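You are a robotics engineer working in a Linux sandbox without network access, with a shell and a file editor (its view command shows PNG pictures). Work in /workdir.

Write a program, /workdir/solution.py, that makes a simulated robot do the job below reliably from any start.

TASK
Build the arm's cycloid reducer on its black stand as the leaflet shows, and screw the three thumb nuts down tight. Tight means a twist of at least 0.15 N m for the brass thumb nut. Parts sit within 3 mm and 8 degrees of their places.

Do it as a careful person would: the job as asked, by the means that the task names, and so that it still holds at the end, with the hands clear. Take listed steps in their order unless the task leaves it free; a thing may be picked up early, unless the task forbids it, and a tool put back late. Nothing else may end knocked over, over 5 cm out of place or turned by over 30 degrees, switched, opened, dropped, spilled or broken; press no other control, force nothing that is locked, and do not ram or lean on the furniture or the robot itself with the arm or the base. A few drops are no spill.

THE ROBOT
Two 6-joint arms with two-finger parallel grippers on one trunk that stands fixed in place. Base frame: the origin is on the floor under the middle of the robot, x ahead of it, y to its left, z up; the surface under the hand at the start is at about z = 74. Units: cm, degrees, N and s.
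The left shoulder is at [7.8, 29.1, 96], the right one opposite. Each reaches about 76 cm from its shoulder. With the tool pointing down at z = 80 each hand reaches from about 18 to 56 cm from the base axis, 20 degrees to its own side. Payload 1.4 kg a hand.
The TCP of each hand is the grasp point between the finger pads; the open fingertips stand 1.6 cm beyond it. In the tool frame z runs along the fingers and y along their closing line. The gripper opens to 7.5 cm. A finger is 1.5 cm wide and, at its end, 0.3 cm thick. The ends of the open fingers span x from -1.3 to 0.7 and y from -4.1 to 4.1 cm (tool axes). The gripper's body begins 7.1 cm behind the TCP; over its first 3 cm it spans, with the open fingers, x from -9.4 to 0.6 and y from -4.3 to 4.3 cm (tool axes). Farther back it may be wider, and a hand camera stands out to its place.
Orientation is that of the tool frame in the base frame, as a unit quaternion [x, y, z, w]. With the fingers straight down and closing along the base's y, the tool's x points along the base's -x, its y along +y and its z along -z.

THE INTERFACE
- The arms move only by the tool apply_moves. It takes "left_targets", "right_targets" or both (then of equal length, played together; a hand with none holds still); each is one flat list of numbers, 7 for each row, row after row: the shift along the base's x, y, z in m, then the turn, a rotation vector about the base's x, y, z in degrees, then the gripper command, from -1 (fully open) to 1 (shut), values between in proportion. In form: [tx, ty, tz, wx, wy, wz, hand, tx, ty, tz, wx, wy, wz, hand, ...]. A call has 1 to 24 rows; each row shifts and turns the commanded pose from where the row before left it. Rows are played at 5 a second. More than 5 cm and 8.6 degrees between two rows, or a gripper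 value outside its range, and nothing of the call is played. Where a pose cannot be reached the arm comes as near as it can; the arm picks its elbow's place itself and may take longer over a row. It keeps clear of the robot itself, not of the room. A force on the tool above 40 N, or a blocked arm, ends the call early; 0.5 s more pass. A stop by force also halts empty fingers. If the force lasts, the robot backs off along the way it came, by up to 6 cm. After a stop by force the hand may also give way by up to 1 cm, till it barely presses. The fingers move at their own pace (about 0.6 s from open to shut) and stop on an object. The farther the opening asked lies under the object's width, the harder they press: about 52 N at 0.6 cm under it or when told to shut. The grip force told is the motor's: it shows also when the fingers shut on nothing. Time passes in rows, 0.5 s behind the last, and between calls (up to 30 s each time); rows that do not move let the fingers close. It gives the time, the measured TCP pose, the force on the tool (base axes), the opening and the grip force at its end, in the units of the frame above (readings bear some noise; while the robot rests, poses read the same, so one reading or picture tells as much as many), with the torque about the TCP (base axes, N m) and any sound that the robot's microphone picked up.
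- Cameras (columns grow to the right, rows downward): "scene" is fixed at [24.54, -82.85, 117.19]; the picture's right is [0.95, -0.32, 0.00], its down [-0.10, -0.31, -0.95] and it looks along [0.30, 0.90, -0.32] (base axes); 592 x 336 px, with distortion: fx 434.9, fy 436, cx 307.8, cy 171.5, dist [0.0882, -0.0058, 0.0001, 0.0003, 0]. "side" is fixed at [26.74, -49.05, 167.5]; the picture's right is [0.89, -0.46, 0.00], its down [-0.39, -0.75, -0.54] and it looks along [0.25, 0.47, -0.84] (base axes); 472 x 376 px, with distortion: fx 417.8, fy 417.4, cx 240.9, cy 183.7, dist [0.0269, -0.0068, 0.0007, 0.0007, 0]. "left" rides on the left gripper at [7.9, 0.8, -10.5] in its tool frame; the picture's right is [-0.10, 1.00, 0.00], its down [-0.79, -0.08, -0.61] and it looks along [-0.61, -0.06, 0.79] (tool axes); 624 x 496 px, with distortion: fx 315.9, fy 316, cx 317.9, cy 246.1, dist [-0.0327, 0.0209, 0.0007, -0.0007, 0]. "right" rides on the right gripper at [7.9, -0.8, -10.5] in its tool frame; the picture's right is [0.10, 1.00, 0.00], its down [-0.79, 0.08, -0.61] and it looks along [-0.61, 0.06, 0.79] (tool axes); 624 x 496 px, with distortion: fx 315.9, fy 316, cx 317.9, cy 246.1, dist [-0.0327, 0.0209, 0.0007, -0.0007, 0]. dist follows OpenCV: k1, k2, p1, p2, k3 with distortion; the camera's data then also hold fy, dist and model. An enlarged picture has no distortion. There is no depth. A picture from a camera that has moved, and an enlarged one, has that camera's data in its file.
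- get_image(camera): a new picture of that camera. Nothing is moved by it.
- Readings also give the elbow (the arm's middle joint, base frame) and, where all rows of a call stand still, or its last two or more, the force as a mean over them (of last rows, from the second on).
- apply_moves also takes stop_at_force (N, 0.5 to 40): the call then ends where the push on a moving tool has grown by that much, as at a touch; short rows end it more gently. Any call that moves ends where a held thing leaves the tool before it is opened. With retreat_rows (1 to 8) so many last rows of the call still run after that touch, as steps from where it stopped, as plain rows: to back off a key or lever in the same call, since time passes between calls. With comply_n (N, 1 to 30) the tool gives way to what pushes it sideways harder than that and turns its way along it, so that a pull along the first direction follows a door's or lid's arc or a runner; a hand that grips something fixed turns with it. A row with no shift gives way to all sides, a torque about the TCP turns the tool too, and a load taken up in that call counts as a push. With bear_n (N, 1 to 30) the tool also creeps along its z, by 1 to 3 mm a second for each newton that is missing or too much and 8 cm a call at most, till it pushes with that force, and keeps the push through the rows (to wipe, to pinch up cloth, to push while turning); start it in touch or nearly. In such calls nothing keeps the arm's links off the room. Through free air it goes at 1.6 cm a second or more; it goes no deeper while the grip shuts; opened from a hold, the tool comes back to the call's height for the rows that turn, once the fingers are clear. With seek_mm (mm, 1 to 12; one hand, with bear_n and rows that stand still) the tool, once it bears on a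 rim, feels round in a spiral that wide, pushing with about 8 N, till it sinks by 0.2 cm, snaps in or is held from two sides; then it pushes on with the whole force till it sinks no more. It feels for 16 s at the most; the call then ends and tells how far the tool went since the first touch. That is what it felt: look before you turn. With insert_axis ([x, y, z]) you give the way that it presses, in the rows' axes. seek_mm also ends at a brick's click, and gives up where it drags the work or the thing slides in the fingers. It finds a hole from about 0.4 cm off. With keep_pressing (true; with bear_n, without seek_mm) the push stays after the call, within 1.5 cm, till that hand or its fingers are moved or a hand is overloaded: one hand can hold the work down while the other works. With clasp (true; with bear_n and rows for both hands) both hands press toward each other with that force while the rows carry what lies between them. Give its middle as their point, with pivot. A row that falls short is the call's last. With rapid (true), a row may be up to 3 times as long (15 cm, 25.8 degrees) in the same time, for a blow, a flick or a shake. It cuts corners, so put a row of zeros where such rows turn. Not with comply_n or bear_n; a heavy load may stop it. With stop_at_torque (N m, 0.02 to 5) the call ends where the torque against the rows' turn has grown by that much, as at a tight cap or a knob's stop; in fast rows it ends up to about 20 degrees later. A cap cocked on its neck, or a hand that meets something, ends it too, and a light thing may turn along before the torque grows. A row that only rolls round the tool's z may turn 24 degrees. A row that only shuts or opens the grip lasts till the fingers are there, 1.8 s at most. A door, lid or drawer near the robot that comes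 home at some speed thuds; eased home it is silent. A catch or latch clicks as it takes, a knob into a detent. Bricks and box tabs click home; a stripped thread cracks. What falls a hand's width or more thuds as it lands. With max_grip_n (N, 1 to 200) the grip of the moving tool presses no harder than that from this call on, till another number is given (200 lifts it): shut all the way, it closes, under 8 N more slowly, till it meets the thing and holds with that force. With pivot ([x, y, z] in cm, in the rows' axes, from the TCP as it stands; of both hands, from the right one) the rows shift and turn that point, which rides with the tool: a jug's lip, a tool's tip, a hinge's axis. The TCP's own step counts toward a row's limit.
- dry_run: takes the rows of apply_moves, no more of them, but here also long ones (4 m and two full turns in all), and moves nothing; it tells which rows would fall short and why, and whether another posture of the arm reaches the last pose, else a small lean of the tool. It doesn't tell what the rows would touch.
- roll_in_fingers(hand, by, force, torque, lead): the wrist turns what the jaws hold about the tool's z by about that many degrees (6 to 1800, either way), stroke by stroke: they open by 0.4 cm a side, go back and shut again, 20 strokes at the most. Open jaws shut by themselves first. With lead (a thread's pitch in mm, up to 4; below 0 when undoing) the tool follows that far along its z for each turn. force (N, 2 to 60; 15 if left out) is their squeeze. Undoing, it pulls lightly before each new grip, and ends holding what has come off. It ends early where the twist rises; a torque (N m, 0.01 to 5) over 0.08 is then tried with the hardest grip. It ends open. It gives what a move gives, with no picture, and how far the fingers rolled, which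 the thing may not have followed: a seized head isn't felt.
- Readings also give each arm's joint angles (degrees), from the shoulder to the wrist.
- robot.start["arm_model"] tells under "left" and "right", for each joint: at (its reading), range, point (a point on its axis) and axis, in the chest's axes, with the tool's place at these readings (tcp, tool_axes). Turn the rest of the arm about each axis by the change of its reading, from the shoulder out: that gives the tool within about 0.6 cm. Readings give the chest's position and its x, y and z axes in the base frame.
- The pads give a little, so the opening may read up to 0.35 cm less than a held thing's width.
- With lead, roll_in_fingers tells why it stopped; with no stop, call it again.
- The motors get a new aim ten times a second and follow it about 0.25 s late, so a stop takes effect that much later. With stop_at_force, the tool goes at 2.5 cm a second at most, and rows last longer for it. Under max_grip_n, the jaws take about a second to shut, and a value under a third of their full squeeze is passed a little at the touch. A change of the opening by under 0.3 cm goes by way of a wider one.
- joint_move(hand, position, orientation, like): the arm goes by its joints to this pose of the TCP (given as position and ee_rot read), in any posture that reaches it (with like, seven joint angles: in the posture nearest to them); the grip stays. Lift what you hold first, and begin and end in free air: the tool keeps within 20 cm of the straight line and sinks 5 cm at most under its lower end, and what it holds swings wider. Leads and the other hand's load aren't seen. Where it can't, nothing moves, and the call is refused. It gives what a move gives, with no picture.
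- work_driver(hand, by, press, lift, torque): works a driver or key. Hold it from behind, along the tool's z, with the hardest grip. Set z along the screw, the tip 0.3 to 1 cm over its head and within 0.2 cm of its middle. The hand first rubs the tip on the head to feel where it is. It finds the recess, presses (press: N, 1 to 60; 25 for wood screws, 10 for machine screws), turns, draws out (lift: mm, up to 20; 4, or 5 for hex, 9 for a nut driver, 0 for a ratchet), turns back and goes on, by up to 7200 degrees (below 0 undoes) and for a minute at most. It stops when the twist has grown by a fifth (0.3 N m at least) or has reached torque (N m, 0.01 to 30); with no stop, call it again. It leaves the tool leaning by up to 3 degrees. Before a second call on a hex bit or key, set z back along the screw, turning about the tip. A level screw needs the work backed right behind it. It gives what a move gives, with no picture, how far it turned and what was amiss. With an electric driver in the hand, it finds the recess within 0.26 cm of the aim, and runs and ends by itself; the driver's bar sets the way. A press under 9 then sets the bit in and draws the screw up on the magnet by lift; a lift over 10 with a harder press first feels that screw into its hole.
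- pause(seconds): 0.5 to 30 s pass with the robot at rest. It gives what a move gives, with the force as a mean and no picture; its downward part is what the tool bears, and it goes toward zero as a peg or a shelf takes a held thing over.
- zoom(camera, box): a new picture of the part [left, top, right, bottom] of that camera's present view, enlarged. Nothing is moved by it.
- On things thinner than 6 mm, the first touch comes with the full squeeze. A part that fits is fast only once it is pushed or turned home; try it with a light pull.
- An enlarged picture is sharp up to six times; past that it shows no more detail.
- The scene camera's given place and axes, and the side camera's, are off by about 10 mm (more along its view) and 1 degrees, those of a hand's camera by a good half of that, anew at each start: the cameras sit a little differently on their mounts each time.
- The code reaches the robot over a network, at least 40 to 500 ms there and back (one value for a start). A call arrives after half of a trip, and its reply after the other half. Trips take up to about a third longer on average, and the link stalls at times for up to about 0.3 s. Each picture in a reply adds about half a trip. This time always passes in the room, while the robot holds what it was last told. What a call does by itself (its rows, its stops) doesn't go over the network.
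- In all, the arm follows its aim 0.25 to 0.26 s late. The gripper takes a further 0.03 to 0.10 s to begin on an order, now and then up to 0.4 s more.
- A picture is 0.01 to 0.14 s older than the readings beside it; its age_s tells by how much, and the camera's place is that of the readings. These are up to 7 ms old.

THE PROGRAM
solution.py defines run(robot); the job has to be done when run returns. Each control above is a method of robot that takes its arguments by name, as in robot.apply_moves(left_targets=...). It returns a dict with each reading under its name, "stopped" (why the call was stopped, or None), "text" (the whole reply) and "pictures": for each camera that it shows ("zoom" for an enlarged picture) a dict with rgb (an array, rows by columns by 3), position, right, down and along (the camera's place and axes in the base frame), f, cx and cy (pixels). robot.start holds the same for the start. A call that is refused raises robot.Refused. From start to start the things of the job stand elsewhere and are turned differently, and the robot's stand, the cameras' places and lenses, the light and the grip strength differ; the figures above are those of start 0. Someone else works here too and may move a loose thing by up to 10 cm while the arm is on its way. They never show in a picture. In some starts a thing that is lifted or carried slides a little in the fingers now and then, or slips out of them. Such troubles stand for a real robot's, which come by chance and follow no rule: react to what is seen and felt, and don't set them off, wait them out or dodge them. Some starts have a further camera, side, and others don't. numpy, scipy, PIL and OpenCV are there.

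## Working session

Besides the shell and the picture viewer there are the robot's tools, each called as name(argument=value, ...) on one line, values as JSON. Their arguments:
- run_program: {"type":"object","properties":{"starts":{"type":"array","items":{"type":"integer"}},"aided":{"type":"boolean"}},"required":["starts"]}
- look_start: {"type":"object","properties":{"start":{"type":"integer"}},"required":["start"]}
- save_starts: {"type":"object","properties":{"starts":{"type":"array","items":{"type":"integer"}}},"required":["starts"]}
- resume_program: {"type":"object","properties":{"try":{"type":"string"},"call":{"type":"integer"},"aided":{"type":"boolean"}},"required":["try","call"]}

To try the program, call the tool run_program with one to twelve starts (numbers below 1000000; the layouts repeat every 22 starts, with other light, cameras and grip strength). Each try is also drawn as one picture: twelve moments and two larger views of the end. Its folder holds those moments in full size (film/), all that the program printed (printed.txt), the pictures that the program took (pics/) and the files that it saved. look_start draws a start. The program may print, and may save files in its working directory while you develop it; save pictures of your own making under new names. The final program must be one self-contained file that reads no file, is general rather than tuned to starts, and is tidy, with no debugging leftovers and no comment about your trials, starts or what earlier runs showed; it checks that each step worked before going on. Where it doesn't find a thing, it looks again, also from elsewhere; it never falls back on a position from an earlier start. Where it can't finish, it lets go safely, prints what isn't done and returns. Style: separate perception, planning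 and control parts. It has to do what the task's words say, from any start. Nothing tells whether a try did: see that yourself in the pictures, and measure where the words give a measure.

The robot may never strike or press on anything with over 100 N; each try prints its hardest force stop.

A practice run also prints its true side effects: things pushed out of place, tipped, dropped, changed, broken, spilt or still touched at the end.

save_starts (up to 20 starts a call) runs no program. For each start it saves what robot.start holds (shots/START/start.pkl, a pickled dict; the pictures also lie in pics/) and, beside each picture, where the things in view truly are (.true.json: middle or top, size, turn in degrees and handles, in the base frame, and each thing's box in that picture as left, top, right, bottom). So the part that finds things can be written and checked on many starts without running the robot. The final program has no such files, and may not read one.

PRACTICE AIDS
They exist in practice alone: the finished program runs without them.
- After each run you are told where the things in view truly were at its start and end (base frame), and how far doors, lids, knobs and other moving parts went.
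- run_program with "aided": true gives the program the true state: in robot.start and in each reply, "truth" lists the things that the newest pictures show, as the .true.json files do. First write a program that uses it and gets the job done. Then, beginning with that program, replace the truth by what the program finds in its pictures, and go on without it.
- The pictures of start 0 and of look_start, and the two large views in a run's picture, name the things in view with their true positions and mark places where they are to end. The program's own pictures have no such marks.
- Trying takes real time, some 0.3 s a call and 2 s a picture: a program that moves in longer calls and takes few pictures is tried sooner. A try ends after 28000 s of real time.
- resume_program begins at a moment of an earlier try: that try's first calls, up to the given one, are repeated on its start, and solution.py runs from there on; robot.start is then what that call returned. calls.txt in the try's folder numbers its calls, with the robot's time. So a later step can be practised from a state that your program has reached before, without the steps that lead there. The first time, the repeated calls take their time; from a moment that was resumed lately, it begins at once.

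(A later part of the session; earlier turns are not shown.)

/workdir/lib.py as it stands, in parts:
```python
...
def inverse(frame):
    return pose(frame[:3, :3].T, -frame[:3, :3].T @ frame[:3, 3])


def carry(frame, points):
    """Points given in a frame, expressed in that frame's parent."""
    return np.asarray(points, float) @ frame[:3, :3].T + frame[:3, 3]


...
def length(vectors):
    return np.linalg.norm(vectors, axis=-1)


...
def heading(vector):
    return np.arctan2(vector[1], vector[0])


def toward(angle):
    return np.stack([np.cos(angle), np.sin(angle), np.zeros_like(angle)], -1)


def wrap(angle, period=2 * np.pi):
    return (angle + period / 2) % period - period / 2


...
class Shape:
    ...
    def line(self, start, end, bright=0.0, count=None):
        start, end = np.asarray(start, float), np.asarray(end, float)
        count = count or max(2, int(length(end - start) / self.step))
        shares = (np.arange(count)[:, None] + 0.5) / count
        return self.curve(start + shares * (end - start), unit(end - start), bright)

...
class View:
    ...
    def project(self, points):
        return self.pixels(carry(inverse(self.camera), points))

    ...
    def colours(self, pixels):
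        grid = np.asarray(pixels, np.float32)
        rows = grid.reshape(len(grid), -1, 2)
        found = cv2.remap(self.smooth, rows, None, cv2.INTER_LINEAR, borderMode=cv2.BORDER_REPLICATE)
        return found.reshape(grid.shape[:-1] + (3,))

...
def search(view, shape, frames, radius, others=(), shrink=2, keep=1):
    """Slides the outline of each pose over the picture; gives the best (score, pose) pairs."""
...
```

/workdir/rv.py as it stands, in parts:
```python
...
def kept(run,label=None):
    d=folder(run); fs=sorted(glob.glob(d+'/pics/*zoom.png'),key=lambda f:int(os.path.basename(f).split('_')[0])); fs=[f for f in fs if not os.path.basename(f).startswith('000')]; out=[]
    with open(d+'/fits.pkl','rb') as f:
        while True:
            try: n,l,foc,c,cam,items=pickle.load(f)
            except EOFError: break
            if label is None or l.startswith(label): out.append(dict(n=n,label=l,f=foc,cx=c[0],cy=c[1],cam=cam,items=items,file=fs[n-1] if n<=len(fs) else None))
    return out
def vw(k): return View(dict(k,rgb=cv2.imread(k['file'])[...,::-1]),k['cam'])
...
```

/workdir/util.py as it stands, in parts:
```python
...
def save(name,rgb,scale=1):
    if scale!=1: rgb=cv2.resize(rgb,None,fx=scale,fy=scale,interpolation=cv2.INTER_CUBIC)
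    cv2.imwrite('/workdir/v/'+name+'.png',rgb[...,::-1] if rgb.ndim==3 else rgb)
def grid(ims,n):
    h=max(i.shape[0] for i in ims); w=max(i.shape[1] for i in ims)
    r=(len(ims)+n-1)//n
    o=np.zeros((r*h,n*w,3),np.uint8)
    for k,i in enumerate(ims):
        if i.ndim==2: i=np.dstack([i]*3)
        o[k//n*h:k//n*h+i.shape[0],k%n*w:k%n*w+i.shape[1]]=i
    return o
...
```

```bash
cd /workdir && cat src/55_scout.py
```

```text
class Scout:
    """Takes the hand cameras to where they see the stand and the parts, and keeps the scene up to date."""

    CALIBRATION_VIEWS = ((24, 10, 0, 0), (20, 25, 45, 0), (34, 0, 45, 20), (22, 5, 15, -35), (36, 15, -15, 0),
                         (17, 30, 0, 0), (22, 5, -15, 35), (20, 25, -45, 0))  # distance, tilt, swing, roll

    def __init__(self, arms, scene):
        self.arms, self.scene = arms, scene
        self.working, self.calibrated, self.tones = set(HANDS), [], {}

    def park(self, hand):
        arm = self.arms[hand]
        bearing = arm.kinematics.side * 55 * DEG
        place = arm.kinematics.base + 32 * toward(bearing) + 3 * EZ
        arm.travel(Obstacles(self.scene), pose(hand_axes(bearing, 12 * DEG), place), WIDEST)
        self.working.discard(hand)

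    def call(self, hand):
        """The arm of that side, once the other is out of its way."""
        for other in self.working - {hand}:
            self.park(other)
        self.working.add(hand)
        return self.arms[hand]

    def face(self, target, distance, hands=None, **wishes):
        """Turns the camera of the handiest arm on a target."""
        obstacles = Obstacles(self.scene)
        options = [(cost + 3 * (hand not in self.working) + 8 * (farther - 1), hand, tool)
                   for hand in hands or self.calibrated for farther in (1, 1.25, 1.6, 2.2, 3)
                   for cost, tool in [viewpoint(self.arms[hand].model, obstacles, target, farther * distance, **wishes)]]
        _, hand, tool = min(options, key=lambda option: option[0])
        arm = self.call(hand)
        arm.travel(obstacles, tool)
        return arm

    def stand_places(self, hand):
        """Places where the stand may be, the likeliest first."""
        if self.scene.stand is not None:
            yield self.scene.stand[:3, 3]
        arm, doubtful = self.arms[hand], []
        for x, y in ((45, 8), (36, 34), (38, -14)):
            target = np.array([x, y * arm.kinematics.side, TABLE + PLATE_HEIGHT])
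            view = self.face(target, 38, [hand]).look(target, 100)
            for score, place in dark_squares(view, [arm.fingers]):
                note("dark", score, place)  #dev
                if score > 0.45:
                    yield place
                else:
                    doubtful.append((score, place))
        yield from (place for _, place in sorted(doubtful, key=lambda pair: -pair[0]))

    def spot_stand(self, hand):
        """The stand's pose as this arm's camera sees it, if it finds it."""
        for place in self.stand_places(hand):
            arm = self.face(place, 32, [hand], tilt=10 * DEG)
            view = arm.look(place, 13)
            fit = recognise_stand(view, stand_shape(), place, [arm.fingers])
            keep(view, "spot", ("stand", fit.frame))  #dev
            if fit.support > 0.42:
                return fit.frame
        return None

    def calibrate(self):
        """Finds the stand, and learns from views of it how far the arms are from their readings."""
        sightings = []
        for hand in HANDS + HANDS:
            arm = self.arms[hand]
            frame, mounted = None if hand in self.calibrated else self.spot_stand(hand), False
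            if frame is None:
                continue
            self.calibrated.append(hand)
            seen = inverse(arm.model.camera(arm.joints)) @ frame
            sightings.append((arm.model, arm.joints, seen))
            tones = []
            for index, (distance, *angles) in enumerate(self.CALIBRATION_VIEWS):
                mounted = mounted or arm.model.fit_mount(arm.picture(np.array([312, 270]), 1.6), arm.gap)
                if index in (0, 2):
                    frame = self.scene.stand = calibrate(sightings, frame)
                self.face(frame[:3, 3], distance, [hand], **dict(zip(("tilt", "swing", "roll"), DEG * np.array(angles))))
                view = arm.look(carry(frame, box_corners((-7, -7, 0), (7, 7, 1))))
                fit = locate(view, stand_shape(), at_depths(view, frame, np.arange(-2, 2.1, 0.5)),
                             3 * view.focus / distance, leeway(1, 0.05, 0.05), [arm.fingers], shrink=3, keep=3)
                note("sighting", hand, fit.support, fit.count, difference(frame, fit.frame))  #dev
                keep(view, "sighting", ("stand", fit.frame))  #dev
                tones.append(table_tone(tones_of(view.smooth)))
                if fit.support > 0.42:
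                    sightings.append((arm.model, arm.joints, inverse(view.camera) @ fit.frame))
            self.tones[hand] = np.median(tones, 0)
            self.scene.stand = calibrate(sightings, frame)

    def scan(self, centre, distance=34, **wishes):
        """Notes the parts around a point of the table."""
        arm, scene = self.face(centre, distance, **wishes), self.scene
        patch = Patch(arm.look(centre, 0.37 * distance), centre, [arm.fingers] + scene.fixtures(), self.tones[arm.hand])
        parts = [part for part in patch.parts() if not scene.over_stand(part)]
        note("scan", centre, [(p.kind.name, p.foot, p.support, p.lying) for p in parts])  #dev
        keep(patch.view, "scan", ("centre", upright(centre)), *[(p.kind.name, p.frame) for p in parts])  #dev
        scene.take_in(patch, parts)

    def survey(self, kinds, **wishes):
        """Scans the table outward from the stand until all parts of these kinds are found."""
        scene, places = self.scene, self.scene.chart.points(TABLE)
        reach = np.min([length((places - arm.kinematics.base)[..., :2]) for arm in self.arms.values()], 0)
        field = (reach < 76) & (length(places - scene.stand[:3, 3]) < 52) & (Obstacles(scene).clearance(places, False) > 2)
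        for _ in range(30):
            wanted = field & ~scene.searched & ~(scene.beyond & scene.seen)
            share = scene.chart.share(wanted, 0, 11) * wanted
            if not any(scene.missing(kind) > 0 for kind in kinds) or share.max() < 0.015:
                break
            score = share * np.exp(-(length(places - scene.stand[:3, 3]) / 26) ** 2 - (reach / 75) ** 6)
            for hand in self.working:
                score *= np.where(places[..., 1] * self.arms[hand].kinematics.side > -10, 1, 0.3)
            centre = places[np.unravel_index(score.argmax(), score.shape)]
            self.scan(centre, **wishes)
            field &= length(places - centre) > 9

    def scan_stand(self, kind):
        """Looks for a part that has fallen on the stand."""
        scene = self.scene
        for swing in np.array([-45, 45]) * DEG:
            arm = self.face(scene.stand[:3, 3], 27, swing=swing)
            view = arm.look(scene.stand[:3, 3], 10)
            stand = sight_stand(view, scene.assembly(), scene.stand, [arm.fingers]).frame
            for level in (0, DISC.height, THREAD_END):
                patch = Patch(view, carry(stand, level * EZ), [arm.fingers], self.tones[arm.hand], reach=12)
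                strays = [part for part in patch.parts() if part.kind is kind and scene.over_stand(part) and all(
                    length(view.project(part.centre) - view.project(carry(stand, other.centre))) > view.focus / 27
                    for other in scene.fitted if other.kind.colour == kind.colour)]
                note("strays", level, [(p.foot, p.support, p.lying) for p in strays])  #dev
                keep(view, "strays", *[(p.kind.name, p.frame) for p in strays])  #dev
                scene.loose = distinct(scene.loose + strays)

    def find(self, kind):
        """The loose parts of a kind; where it knows of none, it looks for them again, also from elsewhere."""
        scene = self.scene
        for wishes in ({}, {"tilt": 20 * DEG, "swing": 45 * DEG}, {"tilt": 20 * DEG, "swing": -45 * DEG}):
            self.survey([kind], **wishes)
            if scene.missing(kind) > 0:
                self.scan_stand(kind)
            if scene.spare(kind):
                return scene.spare(kind)
            scene.forget(scene.stand[:3, 3], np.inf)
        raise Setback("the " + kind.name + " was not found")

    def shaft_yaw(self):
        """How the flat of the motor's shaft is turned on the stand."""
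        shaft, stand, views = shaft_shape(), self.scene.stand, []
        for swing in np.array([-55, 55]) * DEG:
            arm = self.face(stand[:3, 3], 19, tilt=15 * DEG, swing=swing)
            view = arm.look(stand[:3, 3], 5)
            seen = sight_stand(view, stand_shape(), stand, [arm.fingers]).frame
            views.append((arm.look(carry(seen, EZ), 1), seen))
        options = [inverse(seen) @ refine(view, shaft, guess, leeway(0.01, 0, 10 * DEG)).frame
                   for view, seen in views for guess in best_turns(view, shaft, seen, 2 * np.pi, keep=3)]
        fits = [[refine(view, shaft, seen @ turned, leeway(0.01, 0, DEG), reaches=(3,)) for view, seen in views]
                for turned in options]
        best = max(fits, key=lambda pair: sum(fit.support for fit in pair))
        note("shaft", [(heading(o[:, 0]) / DEG, [f.support for f in p]) for o, p in zip(options, fits)])  #dev
        for (view, _), fit in zip(views, best): keep(view, "shaft", ("shaft", fit.frame))  #dev
        return heading(sum((inverse(seen) @ fit.frame)[:, 0] for (_, seen), fit in zip(views, best)))

    def inspect(self, arm, part):
        """Measures a loose part from close by; forgets it if it is not there."""
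        kind, others = part.kind, [arm.fingers] + self.scene.around(part)
        view = arm.look(part.centre, min(kind.size / 2 + 1.3, 6.5))
        if part.lying:
            fit = fit_lying(view, kind, part.centre, 1.2, others)
        else:
            fit = fit_part(view, kind, part.frame, 1.3, others, depth=1.5)
        note("inspect", kind.name, fit.support, fit.count, Part(kind, fit.frame).foot, fit.frame[:2, 2] / DEG)  #dev
        keep(view, "inspect", (kind.name, fit.frame))  #dev
        if fit.support < 0.42:
            self.scene.loose.remove(part)
            self.scene.forget(part.foot, 14)
            raise Setback("the " + kind.name + " is not where it was")
        part.frame, part.support = fit.frame, 1.0
        if not self.scene.over_stand(part):
            part.settle(view.eye, TABLE + TRAY_HEIGHT * (part.foot[2] > TABLE + TRAY_HEIGHT / 2))
        return Part(kind, fit.frame)

    def inspect_load(self, arm):
        """Measures how the held part sits in the fingers."""
        kind = arm.load.kind
        view = arm.look(carry(arm.tool, arm.load.centre), min(kind.size / 2 + 0.5, 7))
        fit = fit_held(view, Part(kind, arm.held), arm.fingers)
        note("load", kind.name, fit.support, fit.count, (inverse(arm.tool) @ fit.frame)[:3, 3] - arm.load.frame[:3, 3], turn_vector(inverse(arm.tool) @ fit.frame @ inverse(arm.load.frame)) / DEG)  #dev
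        keep(view, "load", (kind.name, fit.frame), ("fingers%f" % max(arm.gap, kind.width), arm.tool))  #dev
        if fit.support < 0.35:
            raise Setback("the " + kind.name + " does not sit well in the fingers")
        arm.load.frame = inverse(arm.tool) @ shifted(fit.frame, BLOOM * (fit.frame[:3, 3] - view.eye))

    def sight_seat(self, arm, seat):
        """Measures the held part and the stand in one picture; gives the stand's pose."""
        kind, assembly, stand = seat.kind, self.scene.assembly(), self.scene.stand
        points = [carry(arm.tool, arm.load.centre), *carry(stand, [seat.frame[:3, 3], EZ])]
        view = arm.look(points, np.clip(kind.radius + 1, 3, 6))
        stand = sight_stand(view, assembly, stand, [arm.fingers, (kind.shape, arm.held)])
        fit = locate(view, kind.shape, [arm.held], 12, leeway(0.2, DEG, DEG * bool(kind.fold)),
                     [arm.fingers, (assembly, stand.frame)], keep=1)
        note("  sight", stand.support, stand.count, difference(self.scene.stand, stand.frame), "held", fit.support, view.camera[:3, :3].T @ (fit.frame - arm.held)[:3, 3], view.camera[:3, :3].T @ turn_vector(fit.frame @ inverse(arm.held)) / DEG)  #dev
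        keep(view, "seat", ("stand", stand.frame), (kind.name, fit.frame), *[(p.kind.name, stand.frame @ p.frame) for p in self.scene.fitted[-1:]])  #dev
        if length(np.cross(fit.frame[:3, 3] - arm.held[:3, 3], unit(arm.held[:3, 3] - view.eye))) > 0.04 or fit.support < 0.3:
            self.inspect_load(arm)
        if stand.support < 0.3:
            raise Setback("the stand is not seen well")
        if not kind.fold:
            arm.load.frame = arm.load.frame @ upright((0, 0, 0), -heading((inverse(stand.frame) @ arm.held)[:, 0]))
        return stand.frame

    def sight_fitted(self, arm, part, low, high):
        """Finds a part that was let go at its place, between two heights; gives its height and the stand's pose."""
        scene, kind, assembly = self.scene, part.kind, self.scene.assembly(part)
        view = arm.look(carry(scene.stand, [part.foot + EZ * kind.height, part.foot, EZ]), np.clip(kind.radius + 1, 3, 6))
        stand = sight_stand(view, assembly, scene.stand, [arm.fingers, (kind.shape, scene.stand @ part.frame)]).frame
        others = [arm.fingers, (assembly, stand)]
        guesses = [stand @ shifted(part.frame, EZ * (height - part.foot[2])) for height in np.arange(low, high, 0.15)]
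        fit = locate(view, kind.core, guesses, 10, leeway(0.15, DEG, 5 * DEG * (kind is DISC)), others, keep=3)
        eye, foot = carry(inverse(stand), [view.eye, fit.frame[:3, 3]])
        sight = foot - eye
        foot += sight * (BLOOM if kind in GEAR else (part.foot - foot)[:2] @ sight[:2] / (sight[:2] @ sight[:2]))
        note("fitted", kind.name, fit.support, fit.count, foot - part.foot, foot - eye - sight, (inverse(stand) @ fit.frame)[:2, 2] / DEG)  #dev
        keep(view, "fitted", ("stand", stand), (kind.name, fit.frame))  #dev
        if fit.support < 0.35 or length((foot - part.foot)[:2]) > 0.4:
            raise Setback("the " + kind.name + " is not seen at its place")
        if kind in GEAR or kind is ROLLER:
            self.measure_gear(view, kind if kind in GEAR else DISC, stand, others)
        return foot[2], stand

    def measure_gear(self, view, kind, stand, others):
        """Notes how the gear is turned, from its outermost part."""
        fit = fit_part(view, kind, stand @ upright(self.scene.eccentric, self.scene.disc_yaw), 0.3, others, 0, 0)
        found = inverse(stand) @ shifted(fit.frame, BLOOM * (fit.frame[:3, 3] - view.eye))
        note("gear", fit.support, found[:3, 3], heading(found[:, 3]) / DEG, heading(found[:, 0]) / DEG, wrap(heading(found[:, 0]) - np.pi + heading(found[:, 3]) / 7, 2 * np.pi / 7) / DEG)  #dev
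        if fit.support > 0.4 and abs(found[2, 3]) < 0.15:
            self.scene.set_gear(heading(found[:, 0 if kind is CAM else 3]), heading(found[:, 0]) if kind is DISC else None)
```

```bash
cd /workdir && cat src/60_job.py
```

```text
# ======================================================================================
# The job
# ======================================================================================

SQUEEZE = 0.8  # how far under a part's width the fingers are told to close
TIGHT = 0.3  # N m as read; twice what is asked, since the joints' friction is in the reading


class Job:
    """Brings the parts to their seats one by one, and tightens the nuts."""

    def __init__(self, robot):
        self.arms = {hand: Arm(robot, hand) for hand in HANDS}
        self.scene = Scene()
        self.scout = Scout(self.arms, self.scene)
        self.tight = []

    @property
    def models(self):
        return {hand: self.arms[hand].model for hand in self.scout.calibrated}

    def work(self):
        if self.scene.eccentric is None:  #dev
            self.persist(self.prepare)
        checkpoint(self)  #dev
        while open_seats(self.scene):
            self.persist(self.fit_next)
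            checkpoint(self)  #dev
        for nut in self.scene.fitted[-NUT.count:]:
            if nut in self.tight: continue  #dev
            self.persist(self.tighten, nut)
            checkpoint(self)  #dev

    def undone(self):
        counts = [(kind, kind.count - sum(part.kind is kind for part in self.scene.fitted)) for kind in KINDS]
        return ([f"{count} x {kind.name} not fitted" for kind, count in counts if count]
                + [f"{NUT.count - len(self.tight)} x {NUT.name} not tightened"])

    def persist(self, step, *arguments, attempts=8):
        """Tries a step till it works, each time with empty hands and in another way."""
        self.scene.shunned.clear()
        for attempt in range(attempts):
            try:
                if attempt:
                    self.free_hands()
                return step(*arguments)
            except Setback as setback:
                print("Setback:", setback)
                note("SETBACK", setback)  #dev
                checkpoint(self)  #dev
                self.scene.shunned += [self.arms[hand].tool[:3, :3] for hand in self.scout.working]
        raise Setback("it does not work after several attempts")

    def free_hands(self):
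        """Sets down what a hand still holds, and notes where it lost what it held."""
        for arm in [self.arms[hand] for hand in self.scout.working]:
            arm.grip(arm.opening)
            if arm.load and arm.holding:
                self.set_down(arm, resting_spot(arm.model, self.scene, arm.tool, arm.load))
            elif arm.load:
                self.scene.forget(arm.tool[:3, 3], 25)
                arm.load = None
            elif arm.holding:
                arm.grip(arm.gap + 1)

    def prepare(self):
        self.scout.calibrate()
        if self.scene.stand is None:
            raise Setback("the stand was not found")
        self.scout.survey(KINDS)
        self.scene.set_gear(self.scout.shaft_yaw())

    def withdraw(self):
        self.free_hands()
        for hand in list(self.scout.working):
            self.scout.park(hand)

    def fit_next(self):
        """Brings a part to the next seat, by way of the table where one grasp cannot do it."""
        seat = open_seats(self.scene)[0]
        for _ in range(6):
            plan = plan_carry(self.models, self.scene, self.scout.find(seat.kind), seat)
            if plan.hand is None:
                break
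            arm = self.scout.call(plan.hand)
            if not self.pick(arm, plan.part, plan.grasp):
                continue
            if plan.spot is None:
                self.insert(arm, seat)
                return self.let_go(arm, seat)
            self.set_down(arm, plan.spot)
        raise Setback("the " + seat.kind.name + " cannot be brought to its place")

    def pick(self, arm, part, grasp):
        """Takes a part, unless a close look shows it to lie otherwise than was planned for."""
        kind, before = part.kind, Part(part.kind, part.frame)
        rise = max(kind.height - kind.grip_height, 1.2) + 2.2
        arm.travel(Obstacles(self.scene), shifted(grasp, rise * EZ), opening_for(kind))
        seen = self.scout.inspect(arm, part)
        turned = wrap(part.yaw - before.yaw, 2 * np.pi / (2 if part.lying else kind.fold or 1))
        note("pick", kind.name, arm.hand, "moved", part.foot - before.foot, turned / DEG, "joints", arm.model.joints(grasp) / DEG)  #dev
        if length(part.foot - before.foot) > 1.5 or (kind is not FLANGE and abs(turned) > 12 * DEG):
            return False
        corrected = upright(seen.foot, turned * (kind is not FLANGE)) @ shifted(grasp, -before.foot)
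        self.take(arm, seen, within_reach(arm.model, corrected))
        self.scene.loose.remove(part)
        arm.move(shifted(arm.tool, 2.5 * EZ))
        self.scout.inspect_load(arm)
        return True

    def take(self, arm, part, grasp):
        kind = part.kind
        if not arm.reach(grasp):
            raise Setback("the fingers do not get down to the " + kind.name)
        held = inverse(arm.tool) @ part.frame
        arm.grip(kind.width - SQUEEZE)
        note("gripped", arm.gap, held[:3, 3])  #dev
        if abs(arm.gap - kind.width) > 0.5:
            raise Setback("the fingers missed the " + kind.name)
        arm.load = Part(kind, shifted(held, -EY * Part(kind, held).centre[1]))

    def set_down(self, arm, spot):
        """Leaves the held part on the table; spot holds the place and the tool's axes."""
        kind = arm.load.kind
        tool = shifted(spot, spot[:3, 3] - Part(kind, spot @ arm.load.frame).foot)
        arm.travel(Obstacles(self.scene), shifted(tool, 2.2 * EZ))
        arm.move(shifted(tool, 0.5 * EZ))
        arm.press(spot[:3, 3], shifted(tool, -0.2 * EZ), 0.5)
        part = Part(kind, arm.held)
        note("set down", part.foot, lean(part.frame) / DEG)  #dev
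        if not part.lying:
            part.frame = upright(np.r_[part.foot[:2], TABLE], part.yaw)
        arm.load = None
        self.scene.loose.append(part)
        arm.grip(opening_for(kind))
        arm.move(shifted(arm.tool, 3.5 * EZ))

    def insert(self, arm, seat):
        """Slips the held part over what it has to go on, and lowers it till the fingers can let go."""
        def holding_at(height):
            return self.scene.stand @ seat.at(height) @ inverse(arm.load.frame)

        turned = best_turn(arm.model, self.scene, seat, arm.load.frame)
        if turned is None:
            raise Setback("the seat is out of reach with this grasp")
        arm.load.frame = arm.load.frame @ inverse(turned)
        arm.travel(Obstacles(self.scene), holding_at(seat.entry + 1.6))
        for _ in range(4):
            stand = self.enter(arm, seat)
            if stand is not None and self.lower(arm, seat, stand):
                return
            arm.move(holding_at(seat.entry + 0.7))
        raise Setback("the " + seat.kind.name + " does not go on")

    def enter(self, arm, seat):
        """Gets the held part's underside past the entry; gives the stand's pose as last seen, or None."""
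        gap = self.line_up(arm, seat)
        arm.sink(arm.held[:3, 3], gap + 0.55)
        for jiggled in (False, True):
            if jiggled:
                arm.jiggle(arm.held[:3, 3], 1.5, 0.13, 0.1 / seat.kind.radius * bool(seat.kind.fold))
            stand = self.scout.sight_seat(arm, seat)
            note("sunk", seat.entry - (inverse(stand) @ arm.held)[2, 3], "F", arm.force)  #dev
            if (inverse(stand) @ arm.held)[2, 3] < seat.entry - 0.25:
                return stand
        return None

    def line_up(self, arm, seat):
        """Brings the held part just above where it enters; gives the gap that is left."""
        for attempt in range(10):
            target, held = self.scout.sight_seat(arm, seat) @ seat.at(seat.entry), arm.held
            point, twist = held[:3, 3], turn_vector(target @ inverse(held))
            gap, landing = point[2] - target[2, 3], arm.landing(point)
            miss, ease = landing @ (target[:3, 3] - 0.08 * EZ - point), 1 + max(attempt - 2, 0) / 6
            note("line", seat.kind.name, "gap", gap, "miss", miss, "twist", twist / DEG)  #dev
            if gap < 0.05 and length(miss) > seat.slack:
                arm.move(shifted(arm.tool, (0.6 - gap) * EZ))
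            elif gap > 0.85 or length(miss) > 0.4 or length(twist[:2]) > 1.8 * DEG * ease:
                arm.move(shifted(target, 0.45 * np.r_[-landing[:, 2], 1]) @ inverse(arm.load.frame))
            elif max(length(miss), abs(twist[2]) * max(seat.kind.radius, 3)) > seat.slack * ease:
                arm.wiggle(point, miss, twist[2])
            else:
                return gap
        raise Setback("the " + seat.kind.name + " cannot be lined up")

    def lower(self, arm, seat, stand):
        """Takes a part that has entered the rest of the way down; tells whether it got there."""
        def above():
            return (inverse(stand) @ arm.held)[2, 3] - seat.release

        if above() > 0.1:
            arm.press(arm.held[:3, 3], stand @ seat.at(seat.release) @ inverse(arm.load.frame),
                      3 * (seat.release == seat.height))
        for force, twist in ((2, 0.06), (3, 0.12), (6, 0.18)):
            if above() > 0.18:
                arm.jiggle(arm.held[:3, 3], force, 0.13, twist / seat.kind.radius)
        note("lowered", above())  #dev
        return above() <= 0.18

    def let_go(self, arm, seat):
        """Opens the fingers and checks the part. One that stands proud is pressed home, or else taken out again."""
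        kind, part, held = seat.kind, Part(seat.kind, seat.frame), arm.load.frame
        top = kind.height - kind.grip_height
        arm.load = None
        self.scene.forget(arm.tool[:3, 3], 20)
        arm.grip(kind.width + 0.7)
        for force in (4, 10, None):
            arm.move(self.scene.stand @ seat.at(seat.release + top + 1.2) @ inverse(held))
            height, stand = self.scout.sight_fitted(arm, part, seat.height, seat.entry + 0.2)
            if height < seat.height + 0.17:
                return self.scene.seat(part)
            if force:
                arm.grip(sum(kind.face) - 0.3)
                arm.press(arm.tool[:3, 3], stand @ seat.at(seat.height + top) @ inverse(held), force)
                arm.jiggle(arm.tool[:3, 3], force, 0.08, 0.1 / kind.radius)
        arm.grip(kind.width + 0.7)
        self.take(arm, Part(kind, stand @ seat.at(height)), stand @ seat.at(max(height, seat.release)) @ inverse(held))
        raise Setback("the " + kind.name + " does not go home")

    def tighten(self, nut):
        """Turns a nut down its stud, stroke by stroke, till it is tight."""
        scene, twists = self.scene, [0]
        hand, grips = plan_stroke(self.models, scene, nut)
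        if len(grips) < 4:
            raise Setback("there is no room to turn the nut")
        arm = self.scout.call(hand)
        arm.travel(Obstacles(scene), shifted(grips[0], carry(scene.stand, nut.foot + 3 * EZ)), opening_for(NUT))
        for _ in range(10 * len(YAWS) // len(grips)):
            nut.frame[2, 3], stand = self.scout.sight_fitted(arm, nut, THREAD_END, THREAD_START + 0.2)
            turns = (nut.foot[2] - THREAD_END) / PITCH
            drops = np.linspace(0, 0.25 if nut.foot[2] > THREAD_START - 0.05 else 0.08, len(grips))
            tools = [shifted(grip, carry(stand, nut.foot - drop * EZ)) for grip, drop in zip(grips, drops)]
            if not arm.reach(tools[0]):
                raise Setback("the fingers do not get down to the nut")
            arm.grip(NUT.width - SQUEEZE)
            free = 0 if twists[-1] > TIGHT else int((turns - 0.4) * len(YAWS))
            done = 1
            while done < len(tools) and min(twists[-2:]) < TIGHT:
                arm.sweep(tools[done:max(free, done + 2)])
                done = min(max(free, done + 2), len(tools))
                twists.append(arm.torque[2])
                note("twist", turns, done, arm.torque, arm.force, arm.gap)  #dev
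                if not arm.holding:
                    raise Setback("the fingers slid off the nut")
            arm.grip(opening_for(NUT))
            if min(twists[-2:]) >= TIGHT:
                if turns > 2.5:
                    raise Setback("the nut binds before it is down")
                return self.tight.append(nut)
            arm.sweep(tools[done - 2::-1])
        raise Setback("the nut does not get tight")


def run(robot):
    job = Job(robot)
    try:
        job.work()
        print("The reducer is built and its nuts are tight.")
    except Setback:
        print("Not done:", "; ".join(job.undone()))
    try:
        job.persist(job.withdraw)
    except Setback:
        print("Not done: the hands are not clear of the work.")
```

```bash
cd /workdir && cat build.sh devrun.py hooks.py ed.py nv.sh t19.py; cat t26.py | head -60; cat rv.py | head -70
```

```text
#!/bin/bash
# lib.py = all sources with development hooks; "final" writes solution.py without them
cd /workdir; cat src/*.py hooks.py > lib.py
if [ "$1" = final ]; then cat src/*.py | grep -v '#dev$' > solution.py; fi
"""development driver: logging robot, checkpoints"""
import os; os.environ['OPENBLAS_NUM_THREADS']='1'
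import sys, time, pickle, io, traceback, shutil, glob
import lib, numpy as np
class Rec:
    def __init__(s,robot,n=0):
        s._r=robot; s.start=robot.start; s.Refused=robot.Refused; s._f=open('log.pkl','wb'); s.n=n; s.pics=0; s.time=robot.start.get('time',0)
        s._log('start',{},robot.start,0)
    def _log(s,name,kw,r,dt):
        r=dict(r); r['pictures']={c:{k:v for k,v in p.items() if k!='rgb'} for c,p in r.get('pictures',{}).items()}
        pickle.dump((name,kw,r,dt),s._f); s._f.flush()
    def __getattr__(s,name):
        f=getattr(s._r,name)
        def g(**kw):
            if s.__dict__.get('limit') and time.time()>s.limit: raise SystemExit('time limit')
            t=time.time()
            try: r=f(**kw)
            except s.Refused as e: lib.note('REFUSED',name,e); raise
            s.n+=1; s.time=r.get('time',s.time); s._log(name,kw,r,time.time()-t)
            if r.get('pictures'): s.pics+=1
            for l in r.get('text','').split('\n'):
                if any(w in l for w in ('sound','heard','thud','crack','click')): lib.note('SOUND',l)
            return r
        return g
class P(pickle.Pickler):
    def persistent_id(s,o):
        if isinstance(o,Rec): return 'robot'
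        if isinstance(o,lib.Kind): return o.name
def freeze(job):
    b=io.BytesIO(); P(b).dump(job); return b.getvalue()
def thaw(path,robot=None):
    class U(pickle.Unpickler):
        def persistent_load(s,p): return robot if p=='robot' else {k.name:k for k in lib.KINDS}[p]
    return U(io.BytesIO(pickle.load(open(path,'rb')))).load()
def start_number(): return int(os.getcwd().split('start')[-1].split('_')[0])
def begin(robot,resume=None,limit=None):
    """resume: (run folder prefix, call)"""
    robot=Rec(robot,resume[1] if resume else 0); robot.limit=limit and time.time()+limit
    lib.DEV.update(log=open('notes.txt','w'),robot=robot,freeze=freeze); shutil.copy('/workdir/lib.py','lib_used.txt')
    if resume: return thaw(glob.glob('/workdir/runs/%s*/state_%d.pkl'%resume)[0],robot)
    return lib.Job(robot)
def guarded(f):
    t=time.time()
    try: f()
    except BaseException as e:
        lib.note('EXC',traceback.format_exc()); print('EXC',repr(e)[:200])
    lib.note('real',time.time()-t,'cpu',time.process_time(),'MB',__import__('resource').getrusage(0).ru_maxrss//1024)
def whole(robot,resume=None,limit=5000,before=None,until=None):
    job=begin(robot,resume,limit)
    def f():
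        if before: before(job)
        if until:
            while not until(job): job.persist(job.fit_next); lib.checkpoint(job)
            return
        try: job.work(); print('DONE')
        except lib.Setback: print('NOT DONE',job.undone())
        job.persist(job.withdraw)
    guarded(f)


# ---- development hooks
import os as _os, time as _time, pickle as _pickle
np.set_printoptions(precision=3, suppress=True, linewidth=200)
DEV = {"log": None, "robot": None, "views": 0, "t0": _time.time()}
def _fmt(v):
    if isinstance(v, (float, np.floating)): return "%.3f" % v
    if isinstance(v, (list, tuple)): return "[" + " ".join(map(_fmt, v)) + "]"
    if isinstance(v, np.ndarray): return "(" + " ".join(("%.3f" % x).rstrip("0").rstrip(".") for x in v.ravel()) + ")"
    return str(v)
def note(*values):
    r = DEV["robot"]
    line = ("c%d p%d t%d " % (r.n, r.pics, r.time) if r else "") + " ".join(map(_fmt, values))
    print(line, file=DEV["log"], flush=True)
def keep(view, label, *items):
    """items: (name, frame)"""
    if DEV["log"]:
        with open("fits.pkl", "ab") as f:
            _pickle.dump((DEV["robot"].pics, label, view.focus, view.centre, view.camera, items), f)
def checkpoint(job):
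    if DEV["log"]:
        with open("state_%d.pkl" % DEV["robot"].n, "wb") as f:
            _pickle.dump(DEV["freeze"](job), f)
        note("checkpoint")
def sub(path,*pairs):
    import glob
    path=glob.glob('/workdir/src/'+path+'*')[0]; s=open(path).read()
    for a,b in zip(pairs[::2],pairs[1::2]):
        assert s.count(a)==1,(path,a,s.count(a)); s=s.replace(a,b)
    open(path,'w').write(s)
def block(path,start,new):
    """replaces the def/class that begins with start"""
    import glob,re
    path=glob.glob('/workdir/src/'+path+'*')[0]; L=open(path).read().split('\n')
    ix=[i for i,l in enumerate(L) if l.lstrip().startswith(start)]; assert len(ix)==1,(start,ix)
    i=ix[0]; ind=len(L[i])-len(L[i].lstrip()); j=i+1
    while j<len(L) and (not L[j].strip() or len(L[j])-len(L[j].lstrip())>ind): j+=1
    if new.strip():
        while not L[j-1].strip(): j-=1
        L[i:j]=new.strip('\n').split('\n')
    else: del L[i:j]
    open(path,'w').write('\n'.join(L))
#!/bin/bash
# nv.sh run pattern [width]
grep -E "$2" $(ls -d /workdir/runs/$1 /workdir/runs/$1_* 2>/dev/null | head -1)/notes.txt | cut -d' ' -f2- | sed -E 's/([0-9]\.[0-9][0-9])[0-9]/\1/g; s/-?0\.00\b/0/g; s/\b0\././g; s/  +/ /g' | cut -c1-${3:-150}
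from rv import *
import time,resource
job=state('014_start3',0); sc=job.scene; sc.shunned=[]; job.tight=[]
while open_seats(sc):
    seat=open_seats(sc)[0]; t=time.time(); p=plan_carry(job.models,sc,sc.spare(seat.kind),seat); sc.loose.remove(p.part); sc.seat(Part(seat.kind,seat.frame)); print('%.1f s'%(time.time()-t))
for n in sc.fitted[-3:]: plan_stroke(job.models,sc,n)
print(resource.getrusage(0).ru_maxrss//1024)
from t22 import *
import collections
def tone(v,P): 
    c=np.log(v.colours(v.project(P)[None])[0]+8); return np.c_[c[:,0]-c[:,1],c[:,2]-c[:,1],c[:,1]]
D={}
for d in sorted(glob.glob('runs/017_*'))+sorted(glob.glob('runs/014_*')):
    run=os.path.basename(d); L=[c for c in calls(run)[1:] if c[2].get('pictures')]; job=state(run); S=job.scene.stand
    for k in kept(run):
        if k['label'] not in('sighting','scan','inspect') or k['n']>260: continue
        h=L[k['n']-1][1]['camera']; R=D.setdefault((run,h),collections.defaultdict(list)); v=vw(k)
        if k['label']=='sighting':
            F=k['items'][0][1]; P=carry(F,5*toward(np.arange(24)*.26)); R['plate'].append(np.median(tone(v,P[v.sees(P,())]),0))
            P=carry(F,PINS+1.21*EZ); R['pin'].append(np.median(tone(v,P[v.sees(P,())]),0))
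            R['usual']=[job.scout.tones[h]] if hasattr(job.scout,'tones') else [np.zeros(3)]
        else:
            for n,f in k['items']:
                if n in KN and f[2,2]>.9 and length(f[:3,3]-S[:3,3])<45:
                    K=KN[n]; P=carry(f,np.mean(K.face)*toward(np.arange(12)*.52)+EZ*K.height); R[n].append(np.median(tone(v,P),0))
                    if f[2,3]<74.5: P=carry(f,(K.radius+2.5)*toward(np.arange(12)*.52)); R['table'].append(np.median(tone(v,P),0))
pickle.dump({k:dict(v) for k,v in D.items()},open('tones.pkl','wb'))
for key,R in D.items():
    f=lambda n:np.median(R[n],0)[:2].round(2) if R[n] else None
    print(key[0][9:],key[1][0],'plate',np.median(R['plate'],0).round(2),np.std(R['plate'],0)[:2].round(2),'pin',f('pin'),'spacer',f('white spacer'),'usual',f('usual'),'table red',np.percentile(np.array(R['table'])[:,0],[2,50,90]).round(2) if R['table'] else '')
"""review of a run's kept views"""
from tune import *
from devrun import thaw
import sys
KN={k.name:k for k in KINDS}
def folder(run): return sorted(glob.glob(f'/workdir/runs/{run}') or glob.glob(f'/workdir/runs/{run}_*') or glob.glob(f'/workdir/runs/{run}*'))[0]
def kept(run,label=None):
    d=folder(run); fs=sorted(glob.glob(d+'/pics/*zoom.png'),key=lambda f:int(os.path.basename(f).split('_')[0])); fs=[f for f in fs if not os.path.basename(f).startswith('000')]; out=[]
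    with open(d+'/fits.pkl','rb') as f:
        while True:
            try: n,l,foc,c,cam,items=pickle.load(f)
            except EOFError: break
            if label is None or l.startswith(label): out.append(dict(n=n,label=l,f=foc,cx=c[0],cy=c[1],cam=cam,items=items,file=fs[n-1] if n<=len(fs) else None))
    return out
def vw(k): return View(dict(k,rgb=cv2.imread(k['file'])[...,::-1]),k['cam'])
def shape_of(n):
    if n in KN: return KN[n].shape
    if n.startswith('fingers'): return finger_shape(float(n[7:]))
    return {'stand':stand_shape(),'shaft':shaft_shape()}.get(n)
def show(k,size=1.0,marks=True):
    v=vw(k); im=draw(v,[(shape_of(n),f) for n,f in k['items'] if shape_of(n) and marks])[::-1,::-1]
    im=cv2.resize(im,None,fx=size,fy=size,interpolation=cv2.INTER_AREA); cv2.putText(im,'p%d %s'%(k['n'],k['label']),(3,12),0,.4,(255,0,255),1); return im
def state(run,n=-1):
    fs=sorted(glob.glob(folder(run)+'/state_*.pkl'),key=lambda f:int(f.split('_')[-1][:-4])); return thaw(fs[n] if n<1 else folder(run)+'/state_%d.pkl'%n)
if __name__=='__main__':
    run,what=sys.argv[1:3]; size=float(sys.argv[3]) if len(sys.argv)>3 else .5
    ks=list({k['n']:k for k in kept(run) if str(k['n']) in what.split(',')}.values()) if what[0].isdigit() else kept(run,what)
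    save('a',grid([show(k,size,len(sys.argv)<5) for k in ks],min(len(ks),int(2.6/size))))
```

```bash
cd /workdir && cat t22.py | head -30; cat t25.py; python - <<'E'
import re,glob,numpy as np
M=[]
for f in sorted(glob.glob('runs/017_*/notes.txt')):
    m=[[float(x) for x in re.search(r'miss \(([^)]*)\)',l).group(1).split()] for l in open(f) if ' glide ' in l]
    m=np.abs(m); print(f[5:18],len(m),np.percentile(m,99,axis=0).round(1),m.max(0).round(1))
E
```

```text
from rv import *
def calls(run):
    out=[]
    with open(folder(run)+'/log.pkl','rb') as f:
        while True:
            try: out.append(pickle.load(f))
            except EOFError: break
    return out
if __name__=='__main__':
    run='017_start14'; job=state(run); L=calls(run); S=job.scene.stand
    print(S[:3,3],heading(S[:,0])/DEG)
    for i,(name,kw,r,dt) in enumerate(L):
        for h in HANDS:
            if name=='apply_moves' and h+'_targets' in kw and (r.get('stopped') or length(np.array(r[h+'_force']))>14):
                a=job.arms[h]; a._read(r); cam=a.model.camera(a.joints)
                print(i,r['time'],h,r[h+'_force'],bool(r.get('stopped')),'joints',a.joints/DEG)
                print('   cam in stand',carry(inverse(S),cam[:3,3]),'tcp',carry(inverse(S),a.tool[:3,3]))
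                print('   studs in cam',carry(inverse(cam)@S,np.vstack([STUDS+4*EZ,[0,0,4.56]])).round(1).tolist())
import glob,sys,re,collections
# per kind: sequence of events in each insertion attempt
seqs=collections.defaultdict(list)
for d in sorted(glob.glob('runs/%s_*'%sys.argv[1])):
    kind=None; cur=''
    for l in open(d+'/notes.txt'):
        w=l.split()
        if len(w)<4: continue
        t=w[3]
        if t=='line': kind=l.split(' gap')[0].split()[-1] if 'bearing' not in l else w[5]; cur+='l'
        elif t=='sunk': cur+='S' if float(w[4])>.25 else 's'
        elif t=='jiggle': cur+='j'
        elif t=='lowered': cur+='+' if float(w[4])<=.18 else '-'
        elif t=='fitted' and cur: cur+='f'
        elif t=='SETBACK' and cur: cur+='!'
        elif t=='checkpoint' and cur: seqs[kind].append(re.sub('l+',lambda m:str(len(m.group())),cur)); cur=''
for k,v in seqs.items():
    c=collections.Counter(re.sub(r'^\d+','',x) for x in v)
    print(k,len(v),'lines %.1f'%(sum(int(re.match(r'\d*',x).group() or 0) for x in v)/len(v)),c.most_common())
017_start0/no 404 [0.4 0.9 1.6 1.  1.  2.1] [0.4 1.1 1.8 1.2 1.  3.5]
017_start1/no 664 [0.5 1.  1.6 1.  0.5 0.7] [1.1 1.7 2.2 1.6 0.7 1.1]
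017_start12/n 242 [0.4 0.7 1.6 1.1 0.5 0.9] [0.5 1.  2.1 1.4 0.7 1.4]
017_start14/n 288 [0.6 1.9 2.3 2.3 0.8 0.8] [2.5 3.3 4.  5.4 6.6 1.2]
017_start16/n 452 [0.3 1.  2.1 1.3 0.9 1.8] [0.5 1.5 3.1 2.1 1.2 3. ]
017_start19/n 393 [0.4 1.  1.7 1.1 0.7 2.8] [0.6 2.  2.9 1.4 0.8 3.9]
017_start20/n 223 [0.4 0.8 1.4 1.2 0.6 0.7] [0.5 1.  1.4 1.3 0.7 1. ]
017_start4/no 389 [0.3 0.8 1.6 1.  0.8 2.3] [0.4 1.  2.1 1.6 0.9 3.4]
017_start6/no 207 [ 0.7 18.5 10.  30.2  1.4  2.9] [18.  22.3 18.1 30.9 29.4 81. ]
017_start7/no 178 [88.5 56.3 54.6 20.4 19.3 40.8] [138.7  68.5  63.4  34.   21.1  61.4]
017_start8/no 203 [0.4 0.8 1.2 1.  0.7 0.5] [0.5 0.8 1.4 1.1 0.8 0.8]
017_start9/no 122 [0.5 1.7 3.5 1.7 0.8 0.6] [0.6 2.5 4.2 1.8 1.  0.7]
```

```bash
cd /workdir && python t25.py 017 | cut -c1-200; ./nv.sh 017_start16 'sunk|jiggle|press|lowered|fitted' 130 | head -50
```

```text
cam 15 lines 2.8 [('S+f', 6), ('Sjj+f', 5), ('!', 1), ('Sj+f', 1), ('Sjjj-2Sjjj-1Sjjj-2Sjjj-!', 1), ('sjs10!', 1)]
red 12 lines 3.2 [('S+f', 12)]
disc 12 lines 4.8 [('S+f', 9), ('!', 2), ('Sj+f', 1)]
roller 95 lines 3.2 [('sjS+f', 33), ('S+f', 27), ('sjs2sjs2sjs2sjs!', 3), ('sjs2sjs3sjs1sjs!', 2), ('!', 2), ('sjS+fjfjf!', 2), ('sjs3S+f', 1), ('sjs2S+f', 1), ('Sj+f', 1), ('sjs3sjs3sjs2sjs!', 1), ('
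flange 8 lines 4.5 [('S+f', 5), ('sjs6sjS+f', 1), ('Sjjj-2Sjjj-3Sjjj-2sjSjjj-!', 1), ('Sjjj-2Sjjj-2Sjjj-2Sjjj+f', 1)]
black 7 lines 4.4 [('S+f', 6), ('sjS+f', 1)]
spacer 19 lines 2.8 [('sjS+f', 8), ('S+f', 7), ('!', 4)]
cover 4 lines 4.8 [('S+f', 3), ('sjS+f', 1)]
nut 12 lines 3.8 [('S+f', 7), ('sjS+f', 4), ('sjs4S+f', 1)]
p42 t187 press .50 miss (-.01 -.10 .24) F (-.7 -1.8 5) lag (.21 1.45 .66 -.94 .40 -.09)
p47 t213 sunk .77 F (-7.5 4.3 0)
p47 t214 press 3 miss (-.03 -.01 0) F (4.4 -1.4 2.6) lag (.03 .37 .76 -.13 -.42 .33)
p47 t214 lowered 0
p48 t217 fitted eccentric cam .70 113 (-.02 -.02 -.02) (.01 -.06 -.06) (-.14 .37)
p54 t241 sunk .60 F (-9.3 4.2 -.7)
p54 t243 press 3 miss (0 .03 -.06) F (-1.7 0 1.6) lag (.18 .11 1.11 -.41 -.23 .19)
p54 t243 lowered -.06
p55 t245 fitted small red bearing .71 368 (0 .01 -.05) (.05 -.02 -.07) (-.01 -.04)
p62 t267 sunk .39 F (2.7 -1.3 2.5)
p62 t268 press 0 miss (-.07 -.18 .24) F (4.9 -2.3 -.2) lag (-.07 -.81 1.10 -1.13 .49 -.19)
p62 t271 jiggle 2 went (-.03 .01 -.10) F (-2.7 2.1 3.6)
p62 t271 lowered .13
p63 t274 fitted lobed disc .77 526 (.10 .07 -.1) (.06 .02 -.06) (.10 -.16)
p70 t304 sunk .11 F (-2.9 -3.1 .8)
p70 t307 jiggle 1.50 went (.06 -.02 -.60) F (-4.3 -3.8 .1)
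p71 t307 sunk .69 F (-4.3 -3.8 .1)
p71 t307 lowered 0
p72 t310 fitted bronze roller .76 167 (.06 -.05 .09) (-.04 -.04 .04) (-.22 .06)
p77 t327 sunk .01 F (-1.7 -2.1 2.2)
p77 t330 jiggle 1.50 went (.06 .02 -.01) F (-5.6 -4.1 2.5)
p78 t330 sunk .01 F (-5.6 -4.1 2.5)
p81 t335 sunk .13 F (0 -.1 1.5)
p81 t339 jiggle 1.50 went (.10 0 -.74) F (5.3 5.7 1.5)
p82 t339 sunk .92 F (5.3 5.7 1.5)
p82 t339 lowered -.22
p83 t342 fitted bronze roller .70 185 (.04 -.03 .17) (-.06 -.07 .10) (-.26 .01)
p88 t358 sunk .24 F (-1.5 -1.4 1.5)
p88 t362 jiggle 1.50 went (0 .02 -.89) F (4.4 2.3 2.2)
p89 t362 sunk 1.18 F (4.4 2.3 2.2)
p89 t362 lowered -.48
p90 t364 fitted bronze roller .62 185 (.01 -.01 .04) (-.04 -.03 .05) (-.95 .08)
p96 t383 sunk .10 F (-5.7 -4.8 -.5)
p96 t387 jiggle 1.50 went (0 .05 -.76) F (-.4 -.5 .5)
p97 t387 sunk .90 F (-.4 -.5 .5)
p97 t387 lowered -.20
p98 t390 fitted bronze roller .76 159 (0 0 .21) (-.13 -.13 .15) (-.21 -.07)
p98 t393 press 4 miss (-.44 -.15 -.33) F (-.9 -1.4 1.7) lag (-.06 .47 1.71 -.71 -.51 .36)
p98 t397 jiggle 4 went (-.19 -.01 -.28) F (-5.5 -5.4 5.7)
p99 t398 fitted bronze roller .75 160 (-.01 .01 .27) (-.16 -.15 .17) (0 .11)
p99 t401 press 10 miss (-.72 -.64 -.83) F (2.2 3.2 9.5) lag (-.32 2.95 2.19 .33 -.30 -.34)
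p99 t405 jiggle 10 went (-.28 -.07 -.26) F (-3.9 -3.3 13.1)
p100 t406 fitted bronze roller .77 151 (-.02 .02 .26) (-.18 -.17 .19) (-.05 .02)
p100 t419 press .50 miss (-.09 .03 .35) F (-5.2 2 5.2) lag (-.25 1.70 -.60 -1.04 .30 -.42)
p105 t436 sunk .32 F (1 -.4 2.3)
p105 t438 press 0 miss (.08 .06 -.22) F (10.1 6.5 -.9) lag (.08 -1.44 1.25 -.69 -.30 .06)
p105 t438 lowered -.22
p106 t440 fitted bronze roller .65 179 (.05 -.02 .05) (0 .01 -.01) (-.94 0)
p112 t458 sunk .15 F (-5.3 -5.6 1.3)
p112 t462 jiggle 1.50 went (.12 -.02 -.73) F (-7.6 -7.7 .9)
```

```bash
cd /workdir && cat > t28.py <<'E'
from rv import *
ims=[]
for run in ['017_start4','017_start6','017_start16']:
    ks=[k for k in kept(run) if k['label'] in('inspect','load') and k['items'][0][0]==FLANGE.name][:2]
    for k in ks:
        v=vw(k); F=k['items'][0][1]
        e=carry(inverse(F),v.eye); a0=heading(e)
        # unroll the pin circle
        ang=a0+np.linspace(-1.5,1.5,500); z=np.linspace(1.3,-.4,110)
        P=2.1*toward(ang)[None]+z[:,None,None]*EZ
        im=v.colours(v.project(carry(F,P))).astype(np.uint8).copy()
        for j in range(7):
            x=int((wrap(j*2*np.pi/7-a0)+1.5)/3*500); cv2.line(im,(x,100),(x,110),(255,0,0),1)
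        cv2.putText(im,run[4:]+k['label']+' %.0f'%(np.arctan2(length(e[:2])-2,e[2])/DEG),(3,12),0,.4,(255,0,255),1); ims.append(im)
save('a',grid(ims,2))
E
python t28.py
```

```text
(no output)
```

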